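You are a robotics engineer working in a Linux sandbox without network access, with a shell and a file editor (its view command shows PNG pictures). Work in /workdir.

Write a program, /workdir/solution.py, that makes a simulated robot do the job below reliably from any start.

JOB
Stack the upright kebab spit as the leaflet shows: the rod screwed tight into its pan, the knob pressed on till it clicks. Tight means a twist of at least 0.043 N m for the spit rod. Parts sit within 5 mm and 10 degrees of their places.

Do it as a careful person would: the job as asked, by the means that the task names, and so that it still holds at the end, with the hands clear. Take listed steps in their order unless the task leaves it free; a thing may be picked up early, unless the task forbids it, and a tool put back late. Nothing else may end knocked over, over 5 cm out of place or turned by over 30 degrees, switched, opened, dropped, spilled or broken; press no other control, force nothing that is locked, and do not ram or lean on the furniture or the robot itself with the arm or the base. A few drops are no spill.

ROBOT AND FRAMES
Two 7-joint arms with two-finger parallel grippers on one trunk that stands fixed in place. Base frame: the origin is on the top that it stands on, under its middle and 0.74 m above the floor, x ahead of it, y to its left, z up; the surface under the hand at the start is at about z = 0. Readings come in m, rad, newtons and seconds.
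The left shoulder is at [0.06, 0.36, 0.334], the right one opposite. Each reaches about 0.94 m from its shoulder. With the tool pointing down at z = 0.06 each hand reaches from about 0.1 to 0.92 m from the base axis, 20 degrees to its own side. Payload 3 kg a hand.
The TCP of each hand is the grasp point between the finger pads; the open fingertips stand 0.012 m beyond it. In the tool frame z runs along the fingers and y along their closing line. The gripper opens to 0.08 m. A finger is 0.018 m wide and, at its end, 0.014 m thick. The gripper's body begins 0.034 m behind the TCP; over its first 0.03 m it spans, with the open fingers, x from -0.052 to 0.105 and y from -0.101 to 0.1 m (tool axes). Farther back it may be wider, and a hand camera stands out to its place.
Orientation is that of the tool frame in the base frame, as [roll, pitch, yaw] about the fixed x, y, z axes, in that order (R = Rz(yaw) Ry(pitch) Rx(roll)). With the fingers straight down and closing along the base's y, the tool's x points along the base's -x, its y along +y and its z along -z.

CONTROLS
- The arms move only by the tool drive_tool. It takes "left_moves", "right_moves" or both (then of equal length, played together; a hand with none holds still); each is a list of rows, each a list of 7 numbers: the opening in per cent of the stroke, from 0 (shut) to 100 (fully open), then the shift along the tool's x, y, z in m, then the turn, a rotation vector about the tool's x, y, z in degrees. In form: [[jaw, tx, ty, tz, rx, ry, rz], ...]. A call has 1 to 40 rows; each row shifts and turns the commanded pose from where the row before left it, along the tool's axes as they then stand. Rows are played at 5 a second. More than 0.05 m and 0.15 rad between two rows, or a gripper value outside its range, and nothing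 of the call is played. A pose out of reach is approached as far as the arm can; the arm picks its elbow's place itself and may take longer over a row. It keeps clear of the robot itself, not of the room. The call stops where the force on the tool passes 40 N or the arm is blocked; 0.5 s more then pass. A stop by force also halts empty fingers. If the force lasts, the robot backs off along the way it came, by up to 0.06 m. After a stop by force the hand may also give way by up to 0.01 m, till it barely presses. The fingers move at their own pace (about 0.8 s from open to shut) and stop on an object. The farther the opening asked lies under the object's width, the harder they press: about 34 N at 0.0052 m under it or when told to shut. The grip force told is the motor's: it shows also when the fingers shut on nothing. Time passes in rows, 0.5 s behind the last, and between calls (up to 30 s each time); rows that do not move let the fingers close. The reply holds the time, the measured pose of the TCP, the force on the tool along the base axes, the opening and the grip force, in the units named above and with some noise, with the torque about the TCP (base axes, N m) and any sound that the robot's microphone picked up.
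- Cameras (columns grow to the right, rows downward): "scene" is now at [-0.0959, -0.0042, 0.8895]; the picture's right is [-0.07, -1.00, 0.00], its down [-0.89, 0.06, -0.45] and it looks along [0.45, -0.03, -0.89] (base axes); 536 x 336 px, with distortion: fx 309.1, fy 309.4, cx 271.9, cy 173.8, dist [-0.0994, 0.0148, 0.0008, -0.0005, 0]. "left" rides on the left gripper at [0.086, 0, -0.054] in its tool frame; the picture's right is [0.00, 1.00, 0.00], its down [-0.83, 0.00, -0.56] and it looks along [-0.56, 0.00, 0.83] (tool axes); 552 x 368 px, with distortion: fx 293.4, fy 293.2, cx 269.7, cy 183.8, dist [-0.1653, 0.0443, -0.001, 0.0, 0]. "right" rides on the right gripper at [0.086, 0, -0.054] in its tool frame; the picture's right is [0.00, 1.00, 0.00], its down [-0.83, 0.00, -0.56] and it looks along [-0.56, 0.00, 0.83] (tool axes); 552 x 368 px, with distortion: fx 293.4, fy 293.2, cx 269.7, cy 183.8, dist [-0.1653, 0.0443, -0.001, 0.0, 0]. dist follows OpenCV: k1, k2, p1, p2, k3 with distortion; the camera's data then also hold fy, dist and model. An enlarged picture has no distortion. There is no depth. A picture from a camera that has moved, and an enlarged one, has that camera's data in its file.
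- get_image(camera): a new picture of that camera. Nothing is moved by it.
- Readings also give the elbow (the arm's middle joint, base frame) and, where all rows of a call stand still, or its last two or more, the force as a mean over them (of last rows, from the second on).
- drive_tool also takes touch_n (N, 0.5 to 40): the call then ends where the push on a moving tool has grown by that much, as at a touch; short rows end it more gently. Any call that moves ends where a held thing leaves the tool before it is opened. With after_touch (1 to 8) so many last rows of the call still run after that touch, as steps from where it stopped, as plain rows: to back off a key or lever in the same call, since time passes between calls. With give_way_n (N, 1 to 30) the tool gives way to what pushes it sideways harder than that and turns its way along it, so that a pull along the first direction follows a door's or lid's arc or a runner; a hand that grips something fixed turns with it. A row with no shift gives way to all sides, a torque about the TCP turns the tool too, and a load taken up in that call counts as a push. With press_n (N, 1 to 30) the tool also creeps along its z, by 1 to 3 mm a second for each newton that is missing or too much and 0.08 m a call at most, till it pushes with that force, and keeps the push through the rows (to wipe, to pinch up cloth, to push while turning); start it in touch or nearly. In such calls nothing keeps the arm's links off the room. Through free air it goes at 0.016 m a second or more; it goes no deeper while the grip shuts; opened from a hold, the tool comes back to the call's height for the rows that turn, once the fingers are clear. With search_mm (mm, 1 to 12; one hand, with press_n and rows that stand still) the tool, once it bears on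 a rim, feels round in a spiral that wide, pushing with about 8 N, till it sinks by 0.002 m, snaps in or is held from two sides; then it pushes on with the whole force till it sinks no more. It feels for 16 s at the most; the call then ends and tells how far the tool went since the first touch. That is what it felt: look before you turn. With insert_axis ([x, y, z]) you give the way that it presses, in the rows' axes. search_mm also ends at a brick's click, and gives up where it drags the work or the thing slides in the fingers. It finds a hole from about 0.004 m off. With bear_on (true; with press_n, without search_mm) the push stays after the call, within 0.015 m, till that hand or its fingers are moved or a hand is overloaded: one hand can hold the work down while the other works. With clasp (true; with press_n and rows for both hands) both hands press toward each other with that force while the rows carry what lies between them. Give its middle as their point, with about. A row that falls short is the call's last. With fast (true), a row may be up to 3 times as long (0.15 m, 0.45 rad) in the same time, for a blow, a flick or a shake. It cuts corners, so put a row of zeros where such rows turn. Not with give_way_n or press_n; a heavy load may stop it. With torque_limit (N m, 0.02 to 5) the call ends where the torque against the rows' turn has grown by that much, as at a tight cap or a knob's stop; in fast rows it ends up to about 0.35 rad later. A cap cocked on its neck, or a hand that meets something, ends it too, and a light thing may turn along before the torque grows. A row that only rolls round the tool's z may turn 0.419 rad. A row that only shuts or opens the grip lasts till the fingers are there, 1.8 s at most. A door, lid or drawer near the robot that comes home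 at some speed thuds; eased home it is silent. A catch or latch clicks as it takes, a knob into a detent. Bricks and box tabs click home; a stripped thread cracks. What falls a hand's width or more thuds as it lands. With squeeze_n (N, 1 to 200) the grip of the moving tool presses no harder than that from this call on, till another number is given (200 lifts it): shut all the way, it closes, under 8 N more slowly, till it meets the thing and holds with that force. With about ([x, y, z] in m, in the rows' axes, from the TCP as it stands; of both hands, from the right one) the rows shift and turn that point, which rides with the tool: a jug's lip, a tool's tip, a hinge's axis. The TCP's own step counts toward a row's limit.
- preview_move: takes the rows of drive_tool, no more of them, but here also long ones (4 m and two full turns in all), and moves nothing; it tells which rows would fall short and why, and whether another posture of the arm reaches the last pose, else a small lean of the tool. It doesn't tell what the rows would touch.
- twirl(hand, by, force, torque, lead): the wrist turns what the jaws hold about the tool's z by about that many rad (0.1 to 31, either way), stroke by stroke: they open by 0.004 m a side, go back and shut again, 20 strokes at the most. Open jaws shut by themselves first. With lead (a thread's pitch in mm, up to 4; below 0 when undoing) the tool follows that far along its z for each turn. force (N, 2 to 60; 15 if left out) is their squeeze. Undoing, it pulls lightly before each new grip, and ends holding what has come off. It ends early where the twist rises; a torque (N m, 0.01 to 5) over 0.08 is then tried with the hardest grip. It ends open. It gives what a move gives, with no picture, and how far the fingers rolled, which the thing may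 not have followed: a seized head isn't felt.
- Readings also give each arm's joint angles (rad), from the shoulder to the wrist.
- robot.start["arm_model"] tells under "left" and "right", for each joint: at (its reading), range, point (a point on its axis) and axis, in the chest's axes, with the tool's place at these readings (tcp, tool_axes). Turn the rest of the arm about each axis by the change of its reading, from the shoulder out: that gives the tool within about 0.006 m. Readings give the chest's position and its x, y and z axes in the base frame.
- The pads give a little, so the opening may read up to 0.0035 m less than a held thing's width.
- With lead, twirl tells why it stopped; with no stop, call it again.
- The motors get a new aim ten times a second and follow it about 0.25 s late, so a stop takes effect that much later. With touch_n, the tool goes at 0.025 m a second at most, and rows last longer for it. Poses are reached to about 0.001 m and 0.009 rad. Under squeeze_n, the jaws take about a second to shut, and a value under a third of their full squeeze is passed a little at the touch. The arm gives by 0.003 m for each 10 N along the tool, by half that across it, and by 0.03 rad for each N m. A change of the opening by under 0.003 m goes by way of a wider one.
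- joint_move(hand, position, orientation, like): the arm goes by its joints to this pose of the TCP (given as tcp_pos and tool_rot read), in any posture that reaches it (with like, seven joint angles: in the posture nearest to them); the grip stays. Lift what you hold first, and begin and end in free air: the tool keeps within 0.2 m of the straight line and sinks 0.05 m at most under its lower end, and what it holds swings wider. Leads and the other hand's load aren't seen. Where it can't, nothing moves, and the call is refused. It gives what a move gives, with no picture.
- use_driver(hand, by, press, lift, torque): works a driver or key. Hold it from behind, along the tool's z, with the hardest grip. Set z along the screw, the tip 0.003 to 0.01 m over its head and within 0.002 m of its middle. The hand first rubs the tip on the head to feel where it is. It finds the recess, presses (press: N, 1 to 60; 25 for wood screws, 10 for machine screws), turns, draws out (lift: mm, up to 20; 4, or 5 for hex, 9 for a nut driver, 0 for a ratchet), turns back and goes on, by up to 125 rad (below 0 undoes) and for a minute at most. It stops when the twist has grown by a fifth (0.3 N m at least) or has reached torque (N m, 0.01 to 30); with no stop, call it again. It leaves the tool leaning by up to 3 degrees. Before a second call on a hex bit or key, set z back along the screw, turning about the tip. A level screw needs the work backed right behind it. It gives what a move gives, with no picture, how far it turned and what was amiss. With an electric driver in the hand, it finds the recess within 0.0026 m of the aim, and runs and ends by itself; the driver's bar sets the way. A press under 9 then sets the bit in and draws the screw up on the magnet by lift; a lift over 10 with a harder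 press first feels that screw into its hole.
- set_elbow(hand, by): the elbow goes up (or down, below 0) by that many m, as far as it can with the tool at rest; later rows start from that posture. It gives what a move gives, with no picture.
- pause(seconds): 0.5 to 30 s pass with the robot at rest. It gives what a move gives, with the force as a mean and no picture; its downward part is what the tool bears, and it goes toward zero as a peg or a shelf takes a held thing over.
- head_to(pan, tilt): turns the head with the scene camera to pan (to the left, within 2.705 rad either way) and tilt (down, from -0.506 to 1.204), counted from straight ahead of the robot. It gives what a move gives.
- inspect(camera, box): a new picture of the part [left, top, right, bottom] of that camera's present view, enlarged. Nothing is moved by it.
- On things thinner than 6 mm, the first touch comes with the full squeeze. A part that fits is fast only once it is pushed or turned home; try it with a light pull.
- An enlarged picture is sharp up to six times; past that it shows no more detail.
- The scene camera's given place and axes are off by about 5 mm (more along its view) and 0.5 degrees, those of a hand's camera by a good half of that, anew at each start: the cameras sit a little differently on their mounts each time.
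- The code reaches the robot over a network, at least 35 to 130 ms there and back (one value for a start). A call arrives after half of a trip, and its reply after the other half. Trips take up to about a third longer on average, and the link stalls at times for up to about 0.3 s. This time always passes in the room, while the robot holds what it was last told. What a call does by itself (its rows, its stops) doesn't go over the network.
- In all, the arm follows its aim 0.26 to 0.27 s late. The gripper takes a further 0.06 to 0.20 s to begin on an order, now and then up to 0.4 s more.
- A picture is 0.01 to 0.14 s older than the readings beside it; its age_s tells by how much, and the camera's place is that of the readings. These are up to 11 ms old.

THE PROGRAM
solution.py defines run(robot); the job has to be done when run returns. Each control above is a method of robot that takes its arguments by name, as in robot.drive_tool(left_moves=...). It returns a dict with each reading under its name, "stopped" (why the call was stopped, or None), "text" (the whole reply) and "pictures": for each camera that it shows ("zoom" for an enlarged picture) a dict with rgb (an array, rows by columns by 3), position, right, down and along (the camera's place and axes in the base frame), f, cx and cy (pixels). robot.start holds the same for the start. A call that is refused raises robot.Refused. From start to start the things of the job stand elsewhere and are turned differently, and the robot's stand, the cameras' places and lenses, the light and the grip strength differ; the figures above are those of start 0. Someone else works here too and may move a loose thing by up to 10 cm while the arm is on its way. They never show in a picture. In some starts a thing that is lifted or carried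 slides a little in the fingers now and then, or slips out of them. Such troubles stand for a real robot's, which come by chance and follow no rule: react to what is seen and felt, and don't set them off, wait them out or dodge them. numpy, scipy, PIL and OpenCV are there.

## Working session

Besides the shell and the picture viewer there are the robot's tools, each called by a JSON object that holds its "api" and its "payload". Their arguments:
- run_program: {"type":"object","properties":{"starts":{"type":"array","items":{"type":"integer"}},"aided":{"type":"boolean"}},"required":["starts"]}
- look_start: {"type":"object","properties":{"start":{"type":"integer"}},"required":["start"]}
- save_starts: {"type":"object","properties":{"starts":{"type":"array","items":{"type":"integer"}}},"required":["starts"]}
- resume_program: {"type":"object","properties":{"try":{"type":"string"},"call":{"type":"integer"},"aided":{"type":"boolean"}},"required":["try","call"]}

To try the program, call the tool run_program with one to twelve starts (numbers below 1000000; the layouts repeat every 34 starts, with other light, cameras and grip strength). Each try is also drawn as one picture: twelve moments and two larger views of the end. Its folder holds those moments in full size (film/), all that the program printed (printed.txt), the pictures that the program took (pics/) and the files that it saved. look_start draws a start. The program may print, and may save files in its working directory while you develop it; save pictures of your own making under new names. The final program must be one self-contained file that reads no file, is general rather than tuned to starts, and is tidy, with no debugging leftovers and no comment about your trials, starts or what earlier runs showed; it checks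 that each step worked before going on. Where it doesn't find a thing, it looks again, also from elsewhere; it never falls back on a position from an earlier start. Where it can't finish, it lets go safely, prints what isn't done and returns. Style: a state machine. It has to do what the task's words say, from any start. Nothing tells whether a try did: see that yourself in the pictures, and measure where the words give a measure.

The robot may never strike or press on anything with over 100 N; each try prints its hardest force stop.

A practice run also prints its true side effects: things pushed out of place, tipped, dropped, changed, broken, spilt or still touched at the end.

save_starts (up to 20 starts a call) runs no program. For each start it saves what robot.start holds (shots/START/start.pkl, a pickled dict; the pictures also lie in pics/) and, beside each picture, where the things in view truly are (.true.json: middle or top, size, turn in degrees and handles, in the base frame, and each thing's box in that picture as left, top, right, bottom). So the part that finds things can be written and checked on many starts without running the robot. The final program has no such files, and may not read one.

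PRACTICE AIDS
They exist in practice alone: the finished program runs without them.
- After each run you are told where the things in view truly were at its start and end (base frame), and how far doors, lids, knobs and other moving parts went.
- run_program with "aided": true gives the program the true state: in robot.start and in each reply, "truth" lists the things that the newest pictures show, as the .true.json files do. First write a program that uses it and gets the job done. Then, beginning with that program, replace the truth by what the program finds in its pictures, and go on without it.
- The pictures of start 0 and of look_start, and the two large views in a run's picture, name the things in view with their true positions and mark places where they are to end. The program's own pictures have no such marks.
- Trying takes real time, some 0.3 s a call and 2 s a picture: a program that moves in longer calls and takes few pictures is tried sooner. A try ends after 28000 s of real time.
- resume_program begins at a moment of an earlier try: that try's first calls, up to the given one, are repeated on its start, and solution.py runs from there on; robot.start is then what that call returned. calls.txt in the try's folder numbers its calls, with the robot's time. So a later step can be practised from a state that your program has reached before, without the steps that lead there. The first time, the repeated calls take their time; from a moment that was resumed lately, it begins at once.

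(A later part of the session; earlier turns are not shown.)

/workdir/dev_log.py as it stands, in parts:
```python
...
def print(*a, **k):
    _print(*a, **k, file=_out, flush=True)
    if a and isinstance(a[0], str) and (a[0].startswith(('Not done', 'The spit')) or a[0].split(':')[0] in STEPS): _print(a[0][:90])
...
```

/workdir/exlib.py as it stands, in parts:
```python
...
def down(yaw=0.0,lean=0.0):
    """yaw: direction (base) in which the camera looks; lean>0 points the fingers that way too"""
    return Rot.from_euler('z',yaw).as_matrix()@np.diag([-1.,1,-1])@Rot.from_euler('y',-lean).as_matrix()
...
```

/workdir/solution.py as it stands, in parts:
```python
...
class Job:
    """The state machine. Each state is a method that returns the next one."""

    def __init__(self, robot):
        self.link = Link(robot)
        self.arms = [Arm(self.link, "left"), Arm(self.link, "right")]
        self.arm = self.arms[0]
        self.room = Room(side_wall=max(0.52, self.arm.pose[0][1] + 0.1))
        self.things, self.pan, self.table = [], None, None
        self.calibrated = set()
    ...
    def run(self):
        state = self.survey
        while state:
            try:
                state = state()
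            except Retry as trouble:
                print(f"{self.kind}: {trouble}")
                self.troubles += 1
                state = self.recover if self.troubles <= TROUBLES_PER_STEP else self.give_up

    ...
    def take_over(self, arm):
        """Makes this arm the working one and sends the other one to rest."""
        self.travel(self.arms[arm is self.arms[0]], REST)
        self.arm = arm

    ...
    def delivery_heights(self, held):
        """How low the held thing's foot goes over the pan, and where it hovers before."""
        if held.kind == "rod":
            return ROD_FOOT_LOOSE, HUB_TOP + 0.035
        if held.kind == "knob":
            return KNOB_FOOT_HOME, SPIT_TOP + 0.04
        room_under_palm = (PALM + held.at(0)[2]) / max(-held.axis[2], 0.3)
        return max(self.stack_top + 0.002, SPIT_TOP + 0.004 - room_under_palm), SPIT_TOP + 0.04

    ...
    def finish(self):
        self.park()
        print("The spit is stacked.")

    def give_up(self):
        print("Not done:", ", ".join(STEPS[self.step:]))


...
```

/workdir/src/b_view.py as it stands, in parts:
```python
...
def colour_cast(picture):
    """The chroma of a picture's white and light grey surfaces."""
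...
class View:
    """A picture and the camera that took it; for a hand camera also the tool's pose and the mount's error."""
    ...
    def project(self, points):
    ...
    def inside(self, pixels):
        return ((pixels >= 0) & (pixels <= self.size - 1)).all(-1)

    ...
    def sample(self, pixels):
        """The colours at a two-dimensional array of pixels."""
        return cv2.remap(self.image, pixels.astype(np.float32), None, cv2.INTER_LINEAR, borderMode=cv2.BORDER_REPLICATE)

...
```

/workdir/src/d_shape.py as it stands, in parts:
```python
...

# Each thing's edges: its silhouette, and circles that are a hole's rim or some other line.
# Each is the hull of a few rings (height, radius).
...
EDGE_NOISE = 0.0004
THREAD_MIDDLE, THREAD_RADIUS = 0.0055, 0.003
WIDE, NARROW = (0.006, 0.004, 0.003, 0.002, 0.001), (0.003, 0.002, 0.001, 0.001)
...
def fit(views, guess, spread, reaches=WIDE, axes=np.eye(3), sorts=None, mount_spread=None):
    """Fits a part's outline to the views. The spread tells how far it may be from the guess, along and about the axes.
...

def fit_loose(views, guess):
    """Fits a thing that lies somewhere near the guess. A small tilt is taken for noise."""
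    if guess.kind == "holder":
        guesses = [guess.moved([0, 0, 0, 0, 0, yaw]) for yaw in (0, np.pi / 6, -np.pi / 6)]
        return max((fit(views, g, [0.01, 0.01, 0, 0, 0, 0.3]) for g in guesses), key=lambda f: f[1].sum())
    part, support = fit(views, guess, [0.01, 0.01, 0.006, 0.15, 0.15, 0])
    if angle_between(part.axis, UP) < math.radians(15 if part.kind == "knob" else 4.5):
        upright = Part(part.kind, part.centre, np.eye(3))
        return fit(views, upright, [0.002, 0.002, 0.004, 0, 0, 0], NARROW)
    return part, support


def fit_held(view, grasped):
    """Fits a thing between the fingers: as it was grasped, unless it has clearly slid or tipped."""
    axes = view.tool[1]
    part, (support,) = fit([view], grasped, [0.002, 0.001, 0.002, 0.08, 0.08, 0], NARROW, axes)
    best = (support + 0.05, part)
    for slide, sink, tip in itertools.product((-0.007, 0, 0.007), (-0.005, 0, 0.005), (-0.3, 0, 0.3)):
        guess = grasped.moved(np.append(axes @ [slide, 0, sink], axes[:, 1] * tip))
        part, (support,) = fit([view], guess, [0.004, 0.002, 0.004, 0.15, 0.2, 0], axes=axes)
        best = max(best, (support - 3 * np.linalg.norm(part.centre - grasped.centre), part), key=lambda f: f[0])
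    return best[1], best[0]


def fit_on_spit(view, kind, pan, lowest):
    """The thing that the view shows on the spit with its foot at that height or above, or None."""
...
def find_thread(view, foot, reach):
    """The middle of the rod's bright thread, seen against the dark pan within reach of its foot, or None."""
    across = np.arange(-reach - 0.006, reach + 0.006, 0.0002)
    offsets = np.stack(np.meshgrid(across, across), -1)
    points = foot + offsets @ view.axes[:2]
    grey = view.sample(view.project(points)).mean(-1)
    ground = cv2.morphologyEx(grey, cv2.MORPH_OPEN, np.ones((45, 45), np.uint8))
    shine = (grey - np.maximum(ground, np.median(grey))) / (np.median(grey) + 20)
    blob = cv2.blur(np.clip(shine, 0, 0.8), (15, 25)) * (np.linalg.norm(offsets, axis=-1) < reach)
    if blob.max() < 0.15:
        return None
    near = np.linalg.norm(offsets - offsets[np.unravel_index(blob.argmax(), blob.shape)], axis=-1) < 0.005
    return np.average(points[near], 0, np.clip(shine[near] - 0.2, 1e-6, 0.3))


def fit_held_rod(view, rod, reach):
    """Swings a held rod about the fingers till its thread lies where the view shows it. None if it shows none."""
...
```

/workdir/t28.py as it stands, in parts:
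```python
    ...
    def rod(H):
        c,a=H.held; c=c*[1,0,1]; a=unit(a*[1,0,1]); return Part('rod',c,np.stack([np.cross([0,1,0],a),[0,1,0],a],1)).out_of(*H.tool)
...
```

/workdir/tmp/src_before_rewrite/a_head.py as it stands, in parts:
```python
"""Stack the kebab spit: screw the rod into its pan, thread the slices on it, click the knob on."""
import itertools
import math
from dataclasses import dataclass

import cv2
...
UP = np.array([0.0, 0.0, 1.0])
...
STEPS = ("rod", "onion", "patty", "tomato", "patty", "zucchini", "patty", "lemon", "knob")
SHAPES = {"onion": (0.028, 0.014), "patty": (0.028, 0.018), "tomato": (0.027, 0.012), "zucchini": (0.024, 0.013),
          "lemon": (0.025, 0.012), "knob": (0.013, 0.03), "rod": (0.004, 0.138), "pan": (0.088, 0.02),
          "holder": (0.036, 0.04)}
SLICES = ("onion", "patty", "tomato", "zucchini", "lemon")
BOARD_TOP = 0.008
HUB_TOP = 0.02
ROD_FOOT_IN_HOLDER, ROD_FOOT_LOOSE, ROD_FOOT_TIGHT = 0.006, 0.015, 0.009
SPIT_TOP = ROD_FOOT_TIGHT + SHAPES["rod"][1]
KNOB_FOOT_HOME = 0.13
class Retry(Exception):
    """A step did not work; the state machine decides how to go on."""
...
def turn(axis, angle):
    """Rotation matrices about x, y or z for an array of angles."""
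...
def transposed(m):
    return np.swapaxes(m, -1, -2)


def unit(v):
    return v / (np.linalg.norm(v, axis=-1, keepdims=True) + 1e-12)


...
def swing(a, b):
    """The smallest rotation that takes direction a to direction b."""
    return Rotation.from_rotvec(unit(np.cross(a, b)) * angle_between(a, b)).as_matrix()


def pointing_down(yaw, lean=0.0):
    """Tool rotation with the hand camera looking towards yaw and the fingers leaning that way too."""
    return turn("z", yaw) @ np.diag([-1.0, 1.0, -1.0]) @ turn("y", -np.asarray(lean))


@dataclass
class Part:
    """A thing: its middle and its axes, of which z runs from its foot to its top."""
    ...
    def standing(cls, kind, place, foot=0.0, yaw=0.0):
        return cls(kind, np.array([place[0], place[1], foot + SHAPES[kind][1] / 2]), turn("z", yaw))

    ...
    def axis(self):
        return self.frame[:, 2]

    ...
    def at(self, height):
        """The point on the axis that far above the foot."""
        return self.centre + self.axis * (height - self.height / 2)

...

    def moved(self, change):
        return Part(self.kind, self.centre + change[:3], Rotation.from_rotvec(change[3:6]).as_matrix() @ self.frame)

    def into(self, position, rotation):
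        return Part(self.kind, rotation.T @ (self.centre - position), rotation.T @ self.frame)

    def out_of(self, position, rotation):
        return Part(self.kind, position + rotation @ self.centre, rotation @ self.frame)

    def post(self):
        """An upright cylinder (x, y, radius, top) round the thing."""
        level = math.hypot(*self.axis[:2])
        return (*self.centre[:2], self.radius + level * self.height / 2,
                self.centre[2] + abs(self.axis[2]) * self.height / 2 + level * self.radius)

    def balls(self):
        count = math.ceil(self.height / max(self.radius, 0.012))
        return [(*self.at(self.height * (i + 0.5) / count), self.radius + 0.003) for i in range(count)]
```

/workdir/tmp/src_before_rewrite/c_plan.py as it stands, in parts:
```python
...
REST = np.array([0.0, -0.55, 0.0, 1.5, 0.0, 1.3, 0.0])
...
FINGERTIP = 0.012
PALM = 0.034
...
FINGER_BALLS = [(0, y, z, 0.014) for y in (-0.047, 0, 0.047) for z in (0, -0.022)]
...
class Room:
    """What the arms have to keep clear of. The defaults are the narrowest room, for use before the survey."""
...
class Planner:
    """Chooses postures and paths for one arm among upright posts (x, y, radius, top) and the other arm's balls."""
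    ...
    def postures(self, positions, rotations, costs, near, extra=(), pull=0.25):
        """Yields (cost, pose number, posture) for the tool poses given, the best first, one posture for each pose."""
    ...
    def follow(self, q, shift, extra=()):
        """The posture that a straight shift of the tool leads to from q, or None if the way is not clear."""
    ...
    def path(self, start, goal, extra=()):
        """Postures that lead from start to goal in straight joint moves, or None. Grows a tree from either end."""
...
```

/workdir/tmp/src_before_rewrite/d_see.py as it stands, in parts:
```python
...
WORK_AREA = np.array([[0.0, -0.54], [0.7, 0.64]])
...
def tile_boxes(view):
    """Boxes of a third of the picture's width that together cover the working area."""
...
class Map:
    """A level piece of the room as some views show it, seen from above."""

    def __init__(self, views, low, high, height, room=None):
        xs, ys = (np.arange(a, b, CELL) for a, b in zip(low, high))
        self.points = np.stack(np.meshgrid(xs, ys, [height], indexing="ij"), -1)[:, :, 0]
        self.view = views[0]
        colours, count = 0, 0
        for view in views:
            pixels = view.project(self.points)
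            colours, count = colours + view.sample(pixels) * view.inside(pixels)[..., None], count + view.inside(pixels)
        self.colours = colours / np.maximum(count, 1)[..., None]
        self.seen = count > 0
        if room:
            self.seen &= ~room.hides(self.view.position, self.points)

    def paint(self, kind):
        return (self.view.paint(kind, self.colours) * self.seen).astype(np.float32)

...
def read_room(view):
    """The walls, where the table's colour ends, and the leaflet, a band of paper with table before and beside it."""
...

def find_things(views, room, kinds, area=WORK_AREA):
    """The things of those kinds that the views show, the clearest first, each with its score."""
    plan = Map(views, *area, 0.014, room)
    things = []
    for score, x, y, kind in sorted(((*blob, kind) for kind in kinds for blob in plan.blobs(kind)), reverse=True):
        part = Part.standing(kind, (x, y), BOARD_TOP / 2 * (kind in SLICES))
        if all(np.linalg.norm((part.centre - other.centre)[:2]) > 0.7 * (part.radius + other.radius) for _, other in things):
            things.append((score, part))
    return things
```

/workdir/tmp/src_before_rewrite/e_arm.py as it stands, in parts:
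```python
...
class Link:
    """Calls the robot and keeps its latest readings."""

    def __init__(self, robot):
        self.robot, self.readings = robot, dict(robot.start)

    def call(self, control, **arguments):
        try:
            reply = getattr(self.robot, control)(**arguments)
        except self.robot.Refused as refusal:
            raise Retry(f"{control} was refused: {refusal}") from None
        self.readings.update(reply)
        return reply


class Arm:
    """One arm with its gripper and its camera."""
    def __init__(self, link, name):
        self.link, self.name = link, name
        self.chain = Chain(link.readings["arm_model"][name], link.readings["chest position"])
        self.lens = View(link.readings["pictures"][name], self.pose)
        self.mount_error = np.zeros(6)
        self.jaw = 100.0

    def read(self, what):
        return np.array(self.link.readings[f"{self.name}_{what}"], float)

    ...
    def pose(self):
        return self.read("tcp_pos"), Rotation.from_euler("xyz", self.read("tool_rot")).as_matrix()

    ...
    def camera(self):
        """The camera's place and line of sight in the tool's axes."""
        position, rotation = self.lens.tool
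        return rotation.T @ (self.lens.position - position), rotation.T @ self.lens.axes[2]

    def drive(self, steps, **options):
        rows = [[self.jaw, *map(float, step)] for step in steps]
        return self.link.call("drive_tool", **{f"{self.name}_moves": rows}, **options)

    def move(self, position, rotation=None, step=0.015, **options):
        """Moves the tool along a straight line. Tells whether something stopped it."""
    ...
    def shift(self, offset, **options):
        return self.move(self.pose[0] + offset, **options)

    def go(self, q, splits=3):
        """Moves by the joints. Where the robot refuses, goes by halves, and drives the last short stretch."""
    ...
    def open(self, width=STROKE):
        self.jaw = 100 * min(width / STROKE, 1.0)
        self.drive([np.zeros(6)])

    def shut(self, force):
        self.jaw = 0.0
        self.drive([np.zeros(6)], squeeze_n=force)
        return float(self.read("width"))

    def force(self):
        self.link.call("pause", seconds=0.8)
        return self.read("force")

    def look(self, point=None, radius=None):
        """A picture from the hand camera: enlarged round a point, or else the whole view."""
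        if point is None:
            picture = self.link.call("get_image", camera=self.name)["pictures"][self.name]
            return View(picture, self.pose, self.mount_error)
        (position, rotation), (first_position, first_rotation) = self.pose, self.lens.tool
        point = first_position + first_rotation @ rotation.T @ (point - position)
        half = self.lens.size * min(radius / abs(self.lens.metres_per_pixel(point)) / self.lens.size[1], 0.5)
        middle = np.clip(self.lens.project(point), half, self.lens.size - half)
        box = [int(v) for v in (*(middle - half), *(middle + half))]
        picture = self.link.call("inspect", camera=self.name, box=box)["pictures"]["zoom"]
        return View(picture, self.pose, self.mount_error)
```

View /workdir/tmp/a.png

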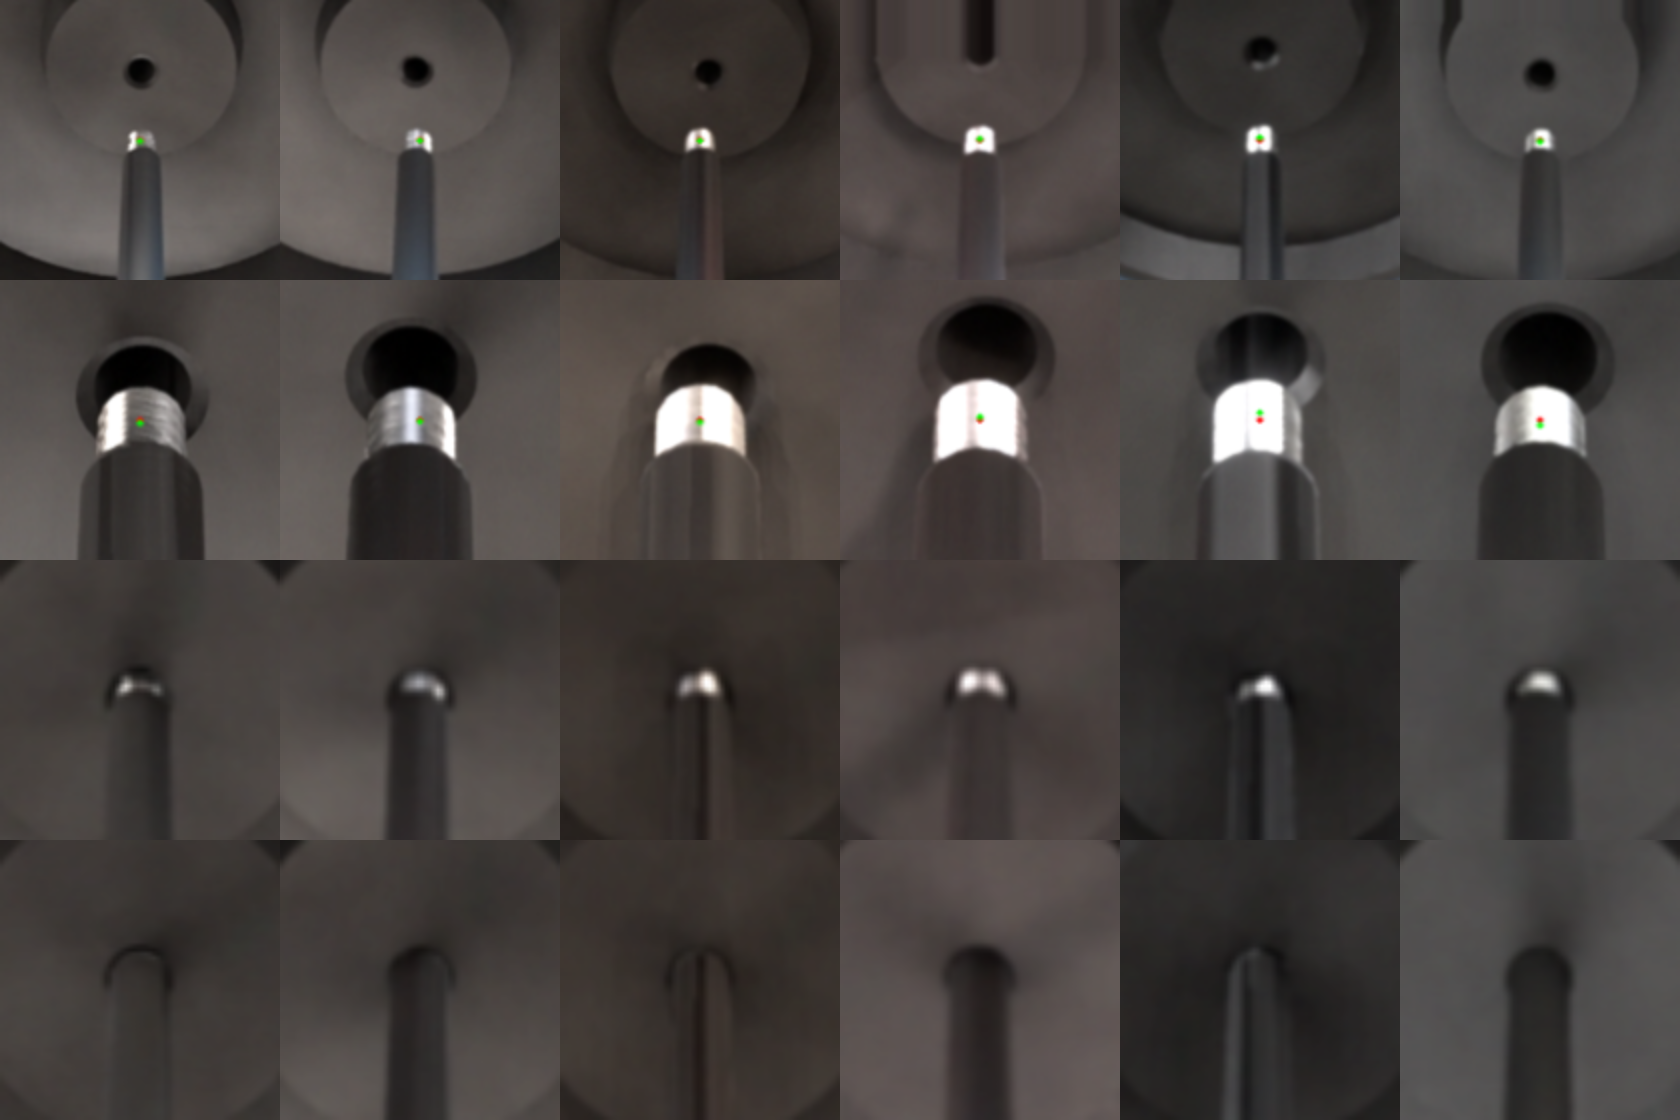

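```bash
cd /workdir && python3 - <<'E'
s=open('src/d_shape.py').read()
s=s.replace('''    shine = (grey - np.maximum(ground, np.median(grey))) / (np.median(grey) + 20)
''','''    shaft = np.roll(cv2.dilate(grey, np.ones((3, 3), np.uint8)), -35, 0)
    shine = (grey - np.maximum(np.maximum(ground, shaft), np.median(grey))) / (np.median(grey) + 20)
''').replace('''across = np.arange(-reach - 0.006, reach + 0.006, 0.0002)''','''across = np.arange(-reach - 0.012, reach + 0.012, 0.0002)''')
s=s.replace('''def fit_loose(views, guess):''','''def fit_pan(view, guess, sorts):
    """The pan, if the view shows it within a few centimetres of the guess."""
    best = (0.4, None)
    for x, y in itertools.product((0, -0.02, 0.02), repeat=2):
        pan, (support,) = fit([view], guess.moved(np.array([x, y, 0, 0, 0, 0])), FLAT, sorts=sorts)
        best = max(best, (support, pan), key=lambda f: f[0])
        if support > 0.6:
            break
    return best[1]


def fit_loose(views, guess):''')
s=s.replace('THREAD_MIDDLE, THREAD_RADIUS = ','FLAT = [0.01, 0.01, 0, 0, 0, 0]\nTHREAD_MIDDLE, THREAD_RADIUS = ')
s=s.replace("guess.moved([0, 0, 0, 0, 0, yaw])","guess.moved(np.append(np.zeros(5), yaw))")
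open('src/d_shape.py','w').write(s)

s=open('src/d_see.py').read()
s=s.replace('''def __init__(self, views, low, high, height, room=None):''','''def __init__(self, views, low, high, height, hides=None):''').replace('''        if room:
            self.seen &= ~room.hides(self.view.position, self.points)''','''        if hides:
            self.seen &= ~hides(self.view.position, self.points)''')
s=s.replace('''def find_things(views, room, kinds, area=WORK_AREA):''','''def find_things(views, hides, kinds, area=WORK_AREA):''').replace("Map(views, *area, 0.014, room)","Map(views, *area, 0.014, hides)")
s=s.replace("if all(np.linalg.norm((part.centre - other.centre)[:2]) > 0.7 * (part.radius + other.radius) for _, other in things):","if all(part.distance(other) > 0.7 * (part.radius + other.radius) for _, other in things):")
open('src/d_see.py','w').write(s)

s=open('src/a_head.py').read()
s=s.replace('''    def moved(self, change):''','''    def distance(self, other):
        """How far the other thing is, seen from above."""
        return math.dist(self.centre[:2], other.centre[:2])

    def moved(self, change):''').replace("@dataclass\nclass Part","@dataclass(eq=False)\nclass Part")
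s=s.replace("SPIT_TOP = ","SPIT_SHOULDER = 0.13\nSPIT_TOP = ")
open('src/a_head.py','w').write(s)

s=open('src/e_arm.py').read()
s=s.replace('''        self.lens = View(link.readings["pictures"][name], self.pose)
        self.mount_error = np.zeros(6)
''','''        picture = link.readings["pictures"][name]
        self.lens = View(picture, colour_cast(picture), self.pose)
        self.mount_error, self.calibrated = np.zeros(6), False
''').replace("return View(picture, self.pose, self.mount_error)","return View(picture, self.lens.cast, self.pose, self.mount_error)")
s=s.replace('''    def force(self):
        self.link.call("pause", seconds=0.8)
        return self.read("force")

''','''    def holds(self, part):
        return self.jaw == 0 and abs(self.read("width") - 2 * part.radius + 0.001) < 0.004

''').replace('''        self.drive([np.zeros(6)], squeeze_n=force)
        return float(self.read("width"))
''','''        self.drive([np.zeros(6)], squeeze_n=force)
''')
open('src/e_arm.py','w').write(s)
E
cat > src/f_job.py <<'E'


# ---------------------------------------------------------------- the job

PAD = 0.005
PINCH = {kind: SHAPES[kind][1] / 2 + 0.004 for kind in SLICES} | {"knob": 0.014, "rod": 0.107}
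SQUEEZE = dict.fromkeys(SLICES, 15) | {"knob": 200, "rod": 200}
PLAY = 0.016
HOVER = 0.07
YAWS = np.radians(np.arange(0, 360, 10))
LEANS = (0, -9, 9, -18, 18, -27, 27, -38)
NUDGES = 0.0013 * np.array([(0, 0), (1, 0), (-1, 0), (0, 1), (0, -1), (2, 0), (-2, 0),
                            (1.2, 1.4), (-1.2, -1.4), (1.2, -1.4), (-1.2, 1.4)])
LOOSE_KINDS = SLICES + ("knob", "holder")
SEARCH_PLACES = [(0.25, 0.45), (0.5, 0.42), (0.45, 0.15), (0.17, 0.12), (0.17, -0.14), (0.48, -0.2), (0.3, -0.38)]
SNUG_TORQUE, TIGHT_TORQUE = 0.07, 0.08
THREAD_TURNS = 6
TROUBLES_PER_STEP = 10


def grid(*ranges):
    return [a.ravel() for a in np.meshgrid(*ranges)]


@dataclass
class Grasp:
    """The tool's pose for taking a part, and the posture to start from."""
    part: Part
    position: np.ndarray
    rotation: np.ndarray
    above: np.ndarray
    cost: float


class Job:
    """The state machine. Each state is a method that returns the next one."""

    def __init__(self, robot):
        self.link = Link(robot)
        self.arms = [Arm(self.link, "left"), Arm(self.link, "right")]
        self.arm = self.arms[0]
        self.scene_cast = colour_cast(robot.start["pictures"]["scene"])
        self.random = np.random.default_rng(0)
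        self.room, self.pan = Room(), None
        self.things, self.rejected = [], []
        self.step = self.troubles = 0
        self.part = None          # the thing that is to be taken next
        self.views = []           # the pictures of it so far
        self.held = None          # the thing in the fingers, in the tool's axes
        self.last_grasp = None
        self.way_out = None       # where the hand came down from
        self.released = False     # this step's thing has left the fingers and may be on the spit
        self.turned = 0.0
        self.clicked = False

    def run(self):
        state = self.withdraw
        while state:
            try:
                state = state()
            except Retry as trouble:
                print(f"{self.kind}: {trouble}")
                self.troubles += 1
                state = self.recover if self.troubles <= TROUBLES_PER_STEP else self.give_up

    # ---- what stands where

    @property
    def kind(self):
        return STEPS[min(self.step, len(STEPS) - 1)]

    @property
    def stack_top(self):
        return HUB_TOP + sum(SHAPES[kind][1] for kind in STEPS[:self.step] if kind in SLICES)

    def spit_posts(self):
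        if self.pan is None or not (self.step or self.released):
            return []
        stack = self.stack_top + 0.018 * self.released * (self.kind in SLICES)
        return [(*self.pan.centre[:2], 0.03, stack), (*self.pan.centre[:2], 0.013, SPIT_TOP + 0.015)]

    def hides(self, eye, points):
        """Which points the leaflet, a wall or the spit hides from the eye."""
        hidden = self.room.hides(eye, points)
        for x, y, radius, top in self.spit_posts():
            for height in np.arange(points[..., 2].max(), min(top + 0.005, eye[2]), 0.01):
                rays = points + (eye - points) * (height - points[..., 2:]) / (eye[2] - points[..., 2:])
                hidden |= np.linalg.norm(rays[..., :2] - (x, y), axis=-1) < radius + 0.008
        return hidden

    def note(self, found):
        """Takes what was found as the things on the table, with the rod in its holder till it has been taken."""
        self.things = [thing for _, thing in found]
        holders = [thing for thing in self.things if thing.kind == "holder"]
        if not self.step:
            self.things += [Part.standing("rod", holder.centre, ROD_FOOT_IN_HOLDER) for holder in holders]

    def replace_part(self, part):
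        self.things = [thing for thing in self.things if thing is not self.part] + [part] * (part is not None)
        self.part = part

    def ground(self, part, points):
        """How high the ground is under points round a part. What does not show the table's colour counts as a board."""
        heights = np.zeros(points.shape[:-1])
        if self.views:
            flat = (points * [1, 1, 0]).reshape(len(points), -1, 3)
            pixels = [view.project(flat) for view in self.views]
            table = [view.paint("table", view.sample(p)) * view.inside(p) for view, p in zip(self.views, pixels)]
            heights = BOARD_TOP * (np.max(table, 0) < 0.5).reshape(heights.shape)
        for x, y, radius, top in [thing.post() for thing in self.things if thing is not part]:
            heights = np.maximum(heights, top * (np.linalg.norm(points[..., :2] - (x, y), axis=-1) < radius + 0.003))
        from_pan = np.linalg.norm(points[..., :2] - self.pan.centre[:2], axis=-1)
        return np.maximum(heights, HUB_TOP * ((from_pan < 0.032) | (np.abs(from_pan - 0.081) < 0.01)))

    # ---- moving about

    def planner(self, arm, without=None, spit=True, other_posture=REST):
        other = self.arms[arm is self.arms[0]]
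        posts = [thing.post() for thing in self.things + [self.pan] if thing and thing is not without]
        return Planner(arm.chain, self.room, posts + self.spit_posts() * spit,
                       other.chain.balls(other_posture, FINGER_BALLS)[:2])

    def variety(self):
        """Extra costs by the tool's yaw, so that a new try comes from a new side."""
        return 2 * min(self.troubles, 2) * (1 + np.cos(YAWS - self.random.uniform(0, 2 * np.pi)))

    def travel(self, arm, goal):
        if np.abs(arm.posture - goal).max() < 0.03:
            return
        load = self.held.balls() if self.held and arm is self.arm else []
        planner = self.planner(arm, other_posture=self.arms[arm is self.arms[0]].posture)
        legs = planner.path(arm.posture, goal, FINGER_BALLS + load)
        if legs is None:
            raise Retry(f"there is no clear path for the {arm.name} arm")
        for leg in legs:
            stopped = arm.go(leg)
            if stopped:
                raise Retry(stopped)

    def take_over(self, arm):
        """Makes this arm the working one and sends the other one to rest."""
        self.travel(self.arms[arm is self.arms[0]], REST)
        self.arm = arm

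    def park(self):
        self.travel(self.arm, REST)
        self.take_over(self.arm)

    def rise(self):
        """Goes back up the way that the hand came down."""
        place, self.way_out = self.way_out, None
        stopped = place is not None and self.arm.move(place)
        if stopped:
            raise Retry(stopped)

    def view_posture(self, arm, point, distance, earlier=()):
        """A posture for looking at a point from another side than the earlier views, or None."""
        leans = np.radians([0, -15, -30, 15])
        yaws, leans = grid(YAWS, leans)
        rotations = pointing_down(yaws, leans)
        place, gaze = arm.camera()
        positions = point - rotations @ (place + distance * gaze)
        costs = 3 * np.abs(leans) + np.resize(self.variety(), len(yaws))
        for view in earlier:
            costs += 12 * np.maximum(0.75 - np.linalg.norm(rotations @ gaze - unit(point - view.position), axis=1), 0)
        for _, _, q in self.planner(arm).postures(positions, rotations, costs, arm.posture, FINGER_BALLS):
            return q
        return None

    def face(self, point, distance, earlier=()):
        q = self.view_posture(self.arm, point, distance, earlier)
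        if q is None:
            raise Retry("there is no posture to look from")
        self.travel(self.arm, q)

    # ---- measuring

    def measure_pan(self):
        """Finds the pan anew with the working hand's camera, and returns the picture."""
        view = self.arm.look(self.pan.centre, 0.11)
        bare = ("silhouette", "line") if self.step == 0 else ("silhouette",)
        pan = fit_pan(view, self.pan, bare)
        if pan is None:
            raise Retry("the pan is not where it was")
        self.pan = pan
        return view

    def measure_part(self, radius):
        """Takes one more picture of the part and fits it to all of them."""
        self.views.append(self.arm.look(self.part.centre, radius))
        if self.kind == "rod":
            holder, support = fit_loose(self.views, Part.standing("holder", self.part.centre))
            part = Part.standing("rod", holder.centre, ROD_FOOT_IN_HOLDER)
        else:
            part, support = fit_loose(self.views, self.part)
        needed = (0.45 if self.kind == "knob" else 0.55) - 0.02 * self.troubles
        if support.mean() < needed or support.min() < 0.6 * needed:
            self.rejected.append(self.part)
            raise Retry("it is not where it seemed to be")
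        self.replace_part(part)

    def measure_held(self, reach=0.02):
        part = self.held.out_of(*self.arm.pose)
        if self.kind == "rod":
            part = fit_held_rod(self.arm.look(part.at(0), 0.045), part, reach)
        else:
            part = fit_held(self.arm.look(part.centre, 0.04), part)
        if part is None:
            raise Retry("it does not show in the fingers as it should")
        self.held = part.into(*self.arm.pose)

    # ---- planning grasps and deliveries

    def delivery_heights(self, held):
        """How low the held thing's foot goes over the pan, and where it hovers before."""
        if held.kind == "rod":
            return ROD_FOOT_LOOSE, HUB_TOP + 0.035
        if held.kind == "knob":
            return KNOB_FOOT_HOME, SPIT_TOP + 0.04
        room_under_palm = (PALM + held.at(0)[2]) / max(-held.axis[2], 0.3)
        return max(self.stack_top + 0.002, SPIT_TOP + 0.004 - room_under_palm), SPIT_TOP + 0.04

    def plan_delivery(self, arm, held):
        """(cost, posture) with the held thing upright over the pan and free to sink to its place, or None."""
        low, high = self.delivery_heights(held)
        rotations = pointing_down(YAWS) @ swing(held.axis, -UP)
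        positions = np.append(self.pan.centre[:2], high) - rotations @ held.at(0)
        planner, drop = self.planner(arm, spit=False), UP * (high - low)
        for cost, _, q in planner.postures(positions, rotations, self.variety(), arm.posture, pull=0.1):
            if planner.follow(q, -drop) is not None:
                return cost, q
        for cost, _, q in planner.postures(positions - drop, rotations, self.variety(), arm.posture, pull=0.1):
            above = planner.follow(q, drop)
            if above is not None:
                return cost, above
        return None

    def plan_grasp(self, arm, part, on_spit=False):
        """The best grasp that this arm can also deliver, or None."""
        offsets = (0, -0.011, 0.011) if part.kind in SLICES else (0.0,)
        leans, offsets, yaws = grid(np.radians((0,) if on_spit else LEANS), offsets, YAWS)
        frames = swing(UP, part.axis) @ pointing_down(yaws)
        rotations = frames @ turn("y", -leans)
        positions = part.at(PINCH[part.kind]) + offsets[:, None] * frames[..., 0] - PAD * rotations[..., 2]
        tips = np.stack(grid((-0.009, 0, 0.009), np.outer((-1, 1), part.radius + np.array([0.005, 0.013, 0.022])), FINGERTIP), -1)
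        tips = positions[:, None] + tips @ transposed(rotations)
        lack = np.maximum(self.ground(part, tips) + 0.0015 - tips[..., 2], 0).max(1)
        positions += UP * np.minimum(lack, 0.0025)[:, None]
        costs = 5 * np.abs(leans) + 200 * np.abs(offsets) + 500 * lack + np.resize(self.variety(), len(yaws))
        planner = self.planner(arm, without=part, spit=not on_spit)
        deliveries = {}
        for cost, k, q in itertools.islice(planner.postures(positions, rotations, costs, arm.posture, pull=0.1), 80):
            if leans[k] not in deliveries:
                deliveries[leans[k]] = self.plan_delivery(arm, part.into(positions[k], rotations[k]))
            for way in (UP,) if part.kind == "rod" or on_spit else (-rotations[k, :, 2], UP):
                above = planner.follow(q, way * HOVER) if deliveries[leans[k]] else None
                if above is not None:
                    return Grasp(part, positions[k], rotations[k], above, cost + deliveries[leans[k]][0])
        return None

    def best_grasp(self, part, on_spit=False, loyalty=0.5):
        """The arm that can best take the part, and its grasp. Where neither can, the nearer arm and None."""
        plans = [(arm, self.plan_grasp(arm, part, on_spit)) for arm in self.arms]
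        return min(((arm, plan) for arm, plan in plans if plan), default=(self.arms[int(part.centre[1] < 0)], None),
                   key=lambda choice: choice[1].cost + loyalty * (choice[0] is not self.arm))

    # ---- handling

    def hover(self, plan):
        self.travel(self.arm, plan.above)
        self.arm.open(2 * plan.part.radius + PLAY)
        self.way_out = self.arm.pose[0]

    def close_on(self, plan, part):
        """Comes down on the part, which may lie a little aside of the plan's, and grips it."""
        position = plan.position + part.centre - plan.part.centre
        self.way_out = self.way_out + part.centre - plan.part.centre
        touched = (self.arm.move(position + 0.012 * unit(self.way_out - position), plan.rotation, touch_n=4)
                   or self.arm.move(position, plan.rotation, step=0.002, touch_n=3))
        if touched:
            if np.linalg.norm(self.arm.pose[0] - position) > 0.008:
                raise Retry("the fingers met something on their way down")
            self.arm.shift(UP * 0.0015)
        self.arm.shut(SQUEEZE[part.kind])
        if not self.arm.holds(part):
            raise Retry("the fingers did not close on it")
        self.held = part.into(*self.arm.pose)
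        self.held.centre[1] = 0

    def grip_on_spit(self, part):
        """Takes hold of a thing that stands on the pan's axis, from straight above."""
        self.views = []
        arm, plan = self.best_grasp(part, on_spit=True, loyalty=2)
        if plan is None:
            raise Retry("neither hand can take it on the spit")
        self.take_over(arm)
        self.hover(plan)
        before = self.pan.centre
        self.measure_pan()
        self.close_on(plan, part.moved(np.append(self.pan.centre - before, np.zeros(3))))

    @property
    def foot_height(self):
        return self.held.out_of(*self.arm.pose).at(0)[2]

    def lower_to(self, height, aside=(0, 0), **options):
        """Brings the held thing upright over the pan's middle with its foot at that height. Tells if it was stopped."""
        rotation = self.arm.pose[1]
        rotation = swing(rotation @ self.held.axis, UP) @ rotation
        across = rotation[:2, 1] @ [[0, -1], [1, 0]], rotation[:2, 1]
        foot = np.append(self.pan.centre[:2] + np.dot(aside, across), height)
        stopped = self.arm.move(foot - rotation @ self.held.at(0), rotation, **options)
        if not self.arm.holds(self.held):
            raise Retry("it slipped from the fingers")
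        return stopped

    def feel_in(self, heights, deep_enough):
        """Lowers the held thing by those heights. Where it catches, tries a little to each side; returns which."""
        wide = 1
        for nudge in NUDGES:
            self.lower_to(heights[0], wide * nudge, touch_n=5)
            for height in heights[1:]:
                if self.lower_to(height, wide * nudge, step=0.0025, touch_n=3):
                    break
            caught = self.foot_height
            if caught < deep_enough:
                return wide * nudge
            if not nudge.any() and self.kind in SLICES and caught > SPIT_TOP - 0.005:
                wide = 2.5
            heights = [caught + 0.004] + [height for height in heights if height < caught]
            self.arm.shift(UP * 0.004)
        raise Retry("it does not go in")

    def let_go(self):
        self.arm.open(2 * self.held.radius + PLAY)
        self.held, self.released = None, True
        self.way_out = self.arm.pose[0] * [1, 1, 0] + UP * self.way_out[2]
        self.rise()

    def next_step(self):
        self.step, self.troubles, self.released, self.rejected = self.step + 1, 0, False, []
        return self.choose if self.step < len(STEPS) else self.finish

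    # ---- states

    def withdraw(self):
        """Draws each hand straight to its own side, clear of the window beside the table."""
        for arm in self.arms[::-1]:
            x, y, z = arm.pose[0]
            if y > arm.chain.shoulder[1]:
                arm.move(np.array([x, max(arm.chain.shoulder[1], y - 0.25), z + 0.05]))
        return self.survey

    def survey(self):
        """Looks over the table with the head's camera."""
        self.park()
        self.link.call("head_to", pan=0.0, tilt=1.15)
        whole = View(self.link.call("get_image", camera="scene")["pictures"]["scene"], self.scene_cast)
        tiles = [View(self.link.call("inspect", camera="scene", box=box)["pictures"]["zoom"], self.scene_cast)
                 for box in tile_boxes(whole)]
        if self.pan is None:
            self.room = read_room(whole)
        for _, pan in find_things(tiles, self.room.hides, ["pan"])[:1]:
            if self.pan is None or pan.distance(self.pan) > 0.02:
                self.pan = pan
        self.note(find_things(tiles, self.hides, LOOSE_KINDS))
        return self.choose

    def search(self):
        """Sweeps the table with the hands' cameras for what the head's camera does not show."""
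        found = []
        for x, y in SEARCH_PLACES:
            arm = self.arms[y < 0]
            q = self.view_posture(arm, np.array([x, y, 0.0]), 0.36)
            if q is not None:
                self.take_over(arm)
                self.travel(arm, q)
                found += find_things([arm.look()], self.hides, LOOSE_KINDS + ("pan",) * (self.pan is None))
        found.sort(key=lambda f: -f[0])
        found = [f for i, f in enumerate(found) if all(f[1].distance(other) > 0.03 for _, other in found[:i])]
        self.pan = next((thing for _, thing in found if thing.kind == "pan"), self.pan)
        self.note([f for f in found if f[1].kind != "pan"])
        self.rejected = []
        if self.pan is None or not any(thing.kind == self.kind for thing in self.things):
            raise Retry("it is nowhere to be seen")
        return self.choose

    def choose(self):
        """Decides what to do next from what is known."""
        if self.held:
            return self.carry
        if self.released:
            return self.screw_rod if self.kind == "rod" else self.verify
        wanted = [thing for thing in self.things
                  if thing.kind == self.kind and all(thing.distance(other) > 0.025 for other in self.rejected)]
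        if self.pan is None or not wanted:
            return self.search
        if not all(arm.calibrated for arm in self.arms):
            return self.calibrate
        self.part, self.views = wanted[0], []
        self.take_over(self.best_grasp(self.part)[0])
        return self.examine

    def calibrate(self):
        """Finds how a hand's camera sits on its mount, from four pictures of the pan."""
        self.take_over(next(arm for arm in self.arms[::-1] if not arm.calibrated))
        views = []
        for distance in (0.26, 0.15, 0.21, 0.18):
            self.face(self.pan.at(HUB_TOP), distance, views)
            views.append(self.measure_pan())
        for reaches in (WIDE, NARROW):
            pan, support = fit(views, self.pan, FLAT, reaches, mount_spread=[0.003] * 3 + [0.005] * 3)
        if support.min() < 0.45:
            raise Retry("the pictures of the pan do not agree")
        self.pan, self.arm.mount_error, self.arm.calibrated = pan, views[0].mount_error, True
        return self.choose

    def examine(self):
        """Looks at the part from two sides, to be sure of its kind and to find its pose."""
        distance = 0.22 if self.kind == "rod" else 0.18
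        self.face(self.part.centre, distance)
        self.views = [self.arm.look(self.part.centre, 0.1)]
        area = self.part.centre[:2] + np.array([[-0.16], [0.16]])
        seen = [thing for _, thing in find_things(self.views, self.hides, LOOSE_KINDS, area)]
        self.things = [next((s for s in seen if s.kind == thing.kind and s.distance(thing) < 0.04), thing)
                       if thing is not self.part else thing for thing in self.things]
        same = [s for s in seen if s.kind == {"rod": "holder"}.get(self.kind, self.kind) and s.distance(self.part) < 0.045]
        if not same:
            self.rejected.append(self.part)
            raise Retry("it is not where it seemed to be")
        self.replace_part(Part.standing("rod", same[0].centre, ROD_FOOT_IN_HOLDER) if self.kind == "rod" else same[0])
        self.face(self.part.centre, distance, self.views)
        self.measure_part(0.08 if self.kind == "rod" else 0.06)
        return self.grasp

    def grasp(self):
        arm, plan = self.best_grasp(self.part, loyalty=4)
        if plan is None:
            self.rejected.append(self.part)
            raise Retry("neither hand can take it")
        if arm is not self.arm:
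            self.take_over(arm)
            self.views = self.views[-1:]
        self.hover(plan)
        self.measure_part(0.08 if self.kind == "rod" else 0.045)
        self.close_on(plan, self.part)
        self.last_grasp = plan
        self.replace_part(None)
        self.rise()
        return self.carry

    def carry(self):
        """Brings the held thing over the pan, and measures both."""
        plan = self.plan_delivery(self.arm, self.held)
        if plan is None:
            raise Retry("there is no way to bring it over the pan")
        self.travel(self.arm, plan[1])
        if not self.arm.holds(self.held):
            raise Retry("it slipped from the fingers")
        self.way_out = self.arm.pose[0]
        self.measure_pan()
        self.measure_held()
        return {"rod": self.seat_rod, "knob": self.press_knob}.get(self.kind, self.thread_slice)

    def seat_rod(self):
        """Feels for the hub's top beside the hole, sights the thread again and sets it into the hole."""
        beside = (0, 0.012)
        if not (self.lower_to(HUB_TOP + 0.008, beside, touch_n=3)
                or self.lower_to(HUB_TOP - 0.012, beside, step=0.002, touch_n=3)):
            raise Retry("it does not meet the pan's hub")
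        self.held.centre += self.held.axis * (HUB_TOP - self.foot_height)
        self.arm.shift(UP * 0.004)
        self.measure_held(0.012)
        pan, (support,) = fit([self.arm.look(self.pan.at(HUB_TOP), 0.03)], self.pan, FLAT, NARROW, sorts=("line", "hole"))
        if support < 0.35:
            raise Retry("the pan's hole is not where it was")
        self.pan = pan
        self.feel_in([HUB_TOP + 0.003, ROD_FOOT_LOOSE - 0.004], HUB_TOP - 0.003)
        self.way_out = self.arm.pose[0] + UP * HOVER
        self.let_go()
        return self.screw_rod

    def screw_rod(self):
        """Takes the rod again from straight above and turns it in till it is tight."""
        try:
            self.grip_on_spit(Part.standing("rod", self.pan.centre, ROD_FOOT_LOOSE))
        except Retry:
            self.released = self.arm.jaw > 0
            raise
        arm, rod, self.held = self.arm, self.held, None
        for _ in range(8):
            reply = self.link.call("twirl", hand=arm.name, by=12, force=15, torque=SNUG_TORQUE, lead=1.0)
            self.turned += float(reply["fingers rolled"])
            position, rotation = arm.pose
            arm.open(PLAY)
            arm.move(np.append(self.pan.centre[:2], max(position[2], 0.116)), swing(rotation[:, 2], -UP) @ rotation)
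            if "twist" in (reply["stopped"] or ""):
                break
        arm.shut(200)
        tight = "torque grew" in (arm.drive([[0, 0, 0, 0, 0, 4]] * 6, torque_limit=TIGHT_TORQUE)["stopped"] or "")
        arm.open(2 * rod.radius + PLAY)
        hub = self.pan.at(HUB_TOP)
        bared = find_thread(arm.look(hub, 0.03), hub, 0.005) is not None
        if tight and bared and self.turned < 2 * np.pi * (THREAD_TURNS - 1):
            self.link.call("twirl", hand=arm.name, by=-2 * np.pi, force=30)
            self.turned -= 2 * np.pi
            raise Retry("its thread binds before it is home")
        if not tight:
            raise Retry("it does not come tight")
        self.rise()
        return self.next_step()

    def thread_slice(self):
        """Lowers the slice over the spit's tip and shoulder as far as the hand can go, and lets it slide down."""
        aside = self.feel_in([SPIT_TOP + 0.005, SPIT_SHOULDER + 0.006, SPIT_SHOULDER - 0.008], SPIT_SHOULDER - 0.004)
        self.lower_to(self.delivery_heights(self.held)[0], aside, step=0.004, touch_n=6)
        before = self.pan
        self.measure_pan()
        if self.pan.distance(before) > 0.005:
            raise Retry("the pan has been moved")
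        self.pan = before
        self.let_go()
        return self.verify

    def press_knob(self):
        """Sets the knob on the spit's tip and presses till it clicks."""
        self.link.sounds.clear()
        aside = np.zeros(2)
        if self.foot_height > SPIT_TOP - 0.005:
            aside = self.feel_in([SPIT_TOP + 0.005, KNOB_FOOT_HOME + 0.008], KNOB_FOOT_HOME + 0.011)
        for force in (7, 12):
            pressed = self.lower_to(KNOB_FOOT_HOME - 0.008, aside, step=0.002, touch_n=force)
            self.clicked = "snap" in self.link.sounds
            if self.clicked:
                break
        else:
            if not pressed or self.foot_height > KNOB_FOOT_HOME + 0.0015:
                raise Retry("it does not click")
            self.clicked = True
        self.let_go()
        return self.verify

    def verify(self):
        """Looks whether this step's thing sits in its place on the spit."""
        home = KNOB_FOOT_HOME if self.kind == "knob" else self.stack_top
        self.face(self.pan.at(0.09), 0.22)
        self.measure_pan()
        view = self.arm.look(self.pan.at((home + SPIT_TOP + 0.015) / 2), 0.07)
        part = fit_on_spit(view, self.kind, self.pan, home)
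        if part is None:
            self.released = False
            raise Retry("it is not on the spit")
        if part.at(0)[2] < home + 0.006 and (self.kind != "knob" or self.clicked):
            return self.next_step()
        self.grip_on_spit(part)
        self.released = False
        self.troubles += 1
        return self.press_knob if self.kind == "knob" else self.thread_slice

    def recover(self):
        """Gets the hand clear, keeping what it holds, and starts again from a look over the table."""
        if self.held and not self.arm.holds(self.held):
            self.held, self.released = None, True
        if not self.held and self.arm.jaw == 0:
            self.arm.open(2 * SHAPES[self.kind][0] + PLAY)
        if self.way_out is not None and self.arm.pose[0][2] < self.way_out[2] - 0.01:
            self.rise()
        self.way_out = None
        return self.survey

    def finish(self):
        self.clear_hands()
        print("The spit is stacked.")

    def give_up(self):
        self.clear_hands()
        print("Not done:", ", ".join(STEPS[self.step:]))

    def clear_hands(self):
        """Puts a held thing back where it came from and sends the arms to rest, as far as that works."""
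        with contextlib.suppress(Retry):
            self.recover()
            if self.held:
                self.travel(self.arm, self.last_grasp.above)
                self.way_out = self.arm.pose[0]
                self.arm.move(self.last_grasp.position, step=0.002, touch_n=3)
                self.let_go()
            self.park()


def run(robot):
    Job(robot).run()
E
python3 - <<'E'
s=open('/workdir/src/a_head.py').read()
s=s.replace("import itertools\n","import contextlib\nimport itertools\n")
open('/workdir/src/a_head.py','w').write(s)
s=open('/workdir/src/e_arm.py').read()
s=s.replace('''"""Calls the robot and keeps its latest readings."""''','''"""Calls the robot, and keeps its latest readings and the sounds that it heard."""''')
s=s.replace("self.robot, self.readings = robot, dict(robot.start)","self.robot, self.readings, self.sounds = robot, dict(robot.start), set()")
s=s.replace('''        self.readings.update(reply)
''','''        self.readings.update(reply)
        self.sounds.update(re.findall(r"\\w+", " ".join(re.findall(r"heard:(.*)", reply["text"]))))
''')
open('/workdir/src/e_arm.py','w').write(s)
s=open('/workdir/src/a_head.py').read()
s=s.replace("import math\n","import math\nimport re\n")
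open('/workdir/src/a_head.py','w').write(s)
s=open('/workdir/src/d_shape.py').read()
s=s.replace('''"""Fits a thing between the fingers: as it was grasped, unless it has clearly slid or tipped."""''','''"""The thing between the fingers: as it was grasped, unless it has clearly slid or tipped. None if it does not show."""''')
s=s.replace("    return best[1], best[0]\n","    return best[1] if best[0] > 0.4 else None\n")
open('/workdir/src/d_shape.py','w').write(s)
E
grep -rn "rolled" runs/0*/printed.txt ex*.py | head -5; python3 t28.py | grep -v holder | cut -c1-250
```

```text
runs/008_start0/printed.txt:1:twirl t 83.3 p [0.2644, -0.0453, 0.1249] rot [-3.138, 0.003, -0.258] F [-0.4, 0.1, -0.5] T [-0.01, 0.0, 0.0] w 0.0143 g 0.0 None ['fingers rolled: 12.008', 'strokes: 5']
runs/008_start0/printed.txt:3:twirl t 131.4 p [0.2643, -0.0453, 0.1221] rot [-3.13, 0.011, 0.289] F [0.2, -0.2, 0.8] T [0.01, 0.01, -0.01] w 0.0143 g 0.0 None ['fingers rolled: 12.008', 'strokes: 6']
runs/008_start0/printed.txt:5:twirl t 178.9 p [0.2646, -0.0446, 0.1209] rot [-3.124, 0.018, 0.836] F [-0.1, 0.5, -0.2] T [0.01, 0.05, -0.03] w 0.0144 g 0.1 None ['fingers rolled: 12.008', 'strokes: 6']
runs/008_start0/printed.txt:7:twirl t 193.9 p [0.2641, -0.0448, 0.1206] rot [-3.137, 0.021, 0.159] F [-0.1, -0.2, -0.1] T [0.02, -0.02, 0.01] w 0.0143 g 0.0 the twist at the wrist rose to the torque asked for ['fingers rolled: 1.518', 'strokes: 3', 'stopped: the twist at the wrist rose to the torque asked for']
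runs/016_start0/printed.txt:8:    [screw_rod] twirl t=142.6 p=[ 0.264  -0.0468  0.1246] F=[-0.5 -0.1  0.2] w=0.0146  ['fingers rolled: 12.008', 'strokes: 6']
020_start0 | d=[-2.26 -0.92 -0.03] | d=[-1.32 -0.61 -0.01] to hub [0.19 0.07] [0.78] | screw_rod thread True rod [0.8  0.4  0.35 0.51 0.35] | verify thread False rod [0.68 0.39 0.31 0.36 0.46]
020_start1 | d=[-0.08 -0.51 -0.  ] | d=[ 0.    0.02 -0.  ] to hub [0.94 0.81] [0.8] | screw_rod thread True rod [0.8  0.61 0.48 0.33 0.34] | verify thread False rod [0.7  0.61 0.51 0.36 0.34]
020_start2 | d=[-0.1  -1.1  -0.01] | d=[-0.93 -0.62 -0.01] to hub [-0.48 -0.38] [0.79] | screw_rod thread True rod [0.75 0.34 0.41 0.39 0.31] | verify thread False rod [0.71 0.36 0.39 0.43 0.43]
020_start3 | d=[-1.76  0.8   0.26] | d=[-2.    0.87  0.3 ] to hub [-2.14  0.05] [0.78] | screw_rod thread True rod [0.6  0.36 0.31 0.38 0.31] | verify thread False rod [0.74 0.3  0.37 0.29 0.35]
020_start5 | d=[-0.79 -1.76  0.11] | d=[-0.66 -0.62  0.1 ] to hub [-1.14 -0.26] [0.72] | screw_rod thread True rod [0.88 0.37 0.38 0.53 0.52] | verify thread False rod [0.82 0.42 0.39 0.54 0.5 ]
020_start7 | d=[-1.13 -0.86 -0.01] | d=[-2.4  -0.24 -0.02] to hub [-2.34  1.45] [0.81] | screw_rod thread True rod [0.83 0.47 0.43 0.31 0.42] | verify thread False rod [0.87 0.42 0.33 0.51 0.45]
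```

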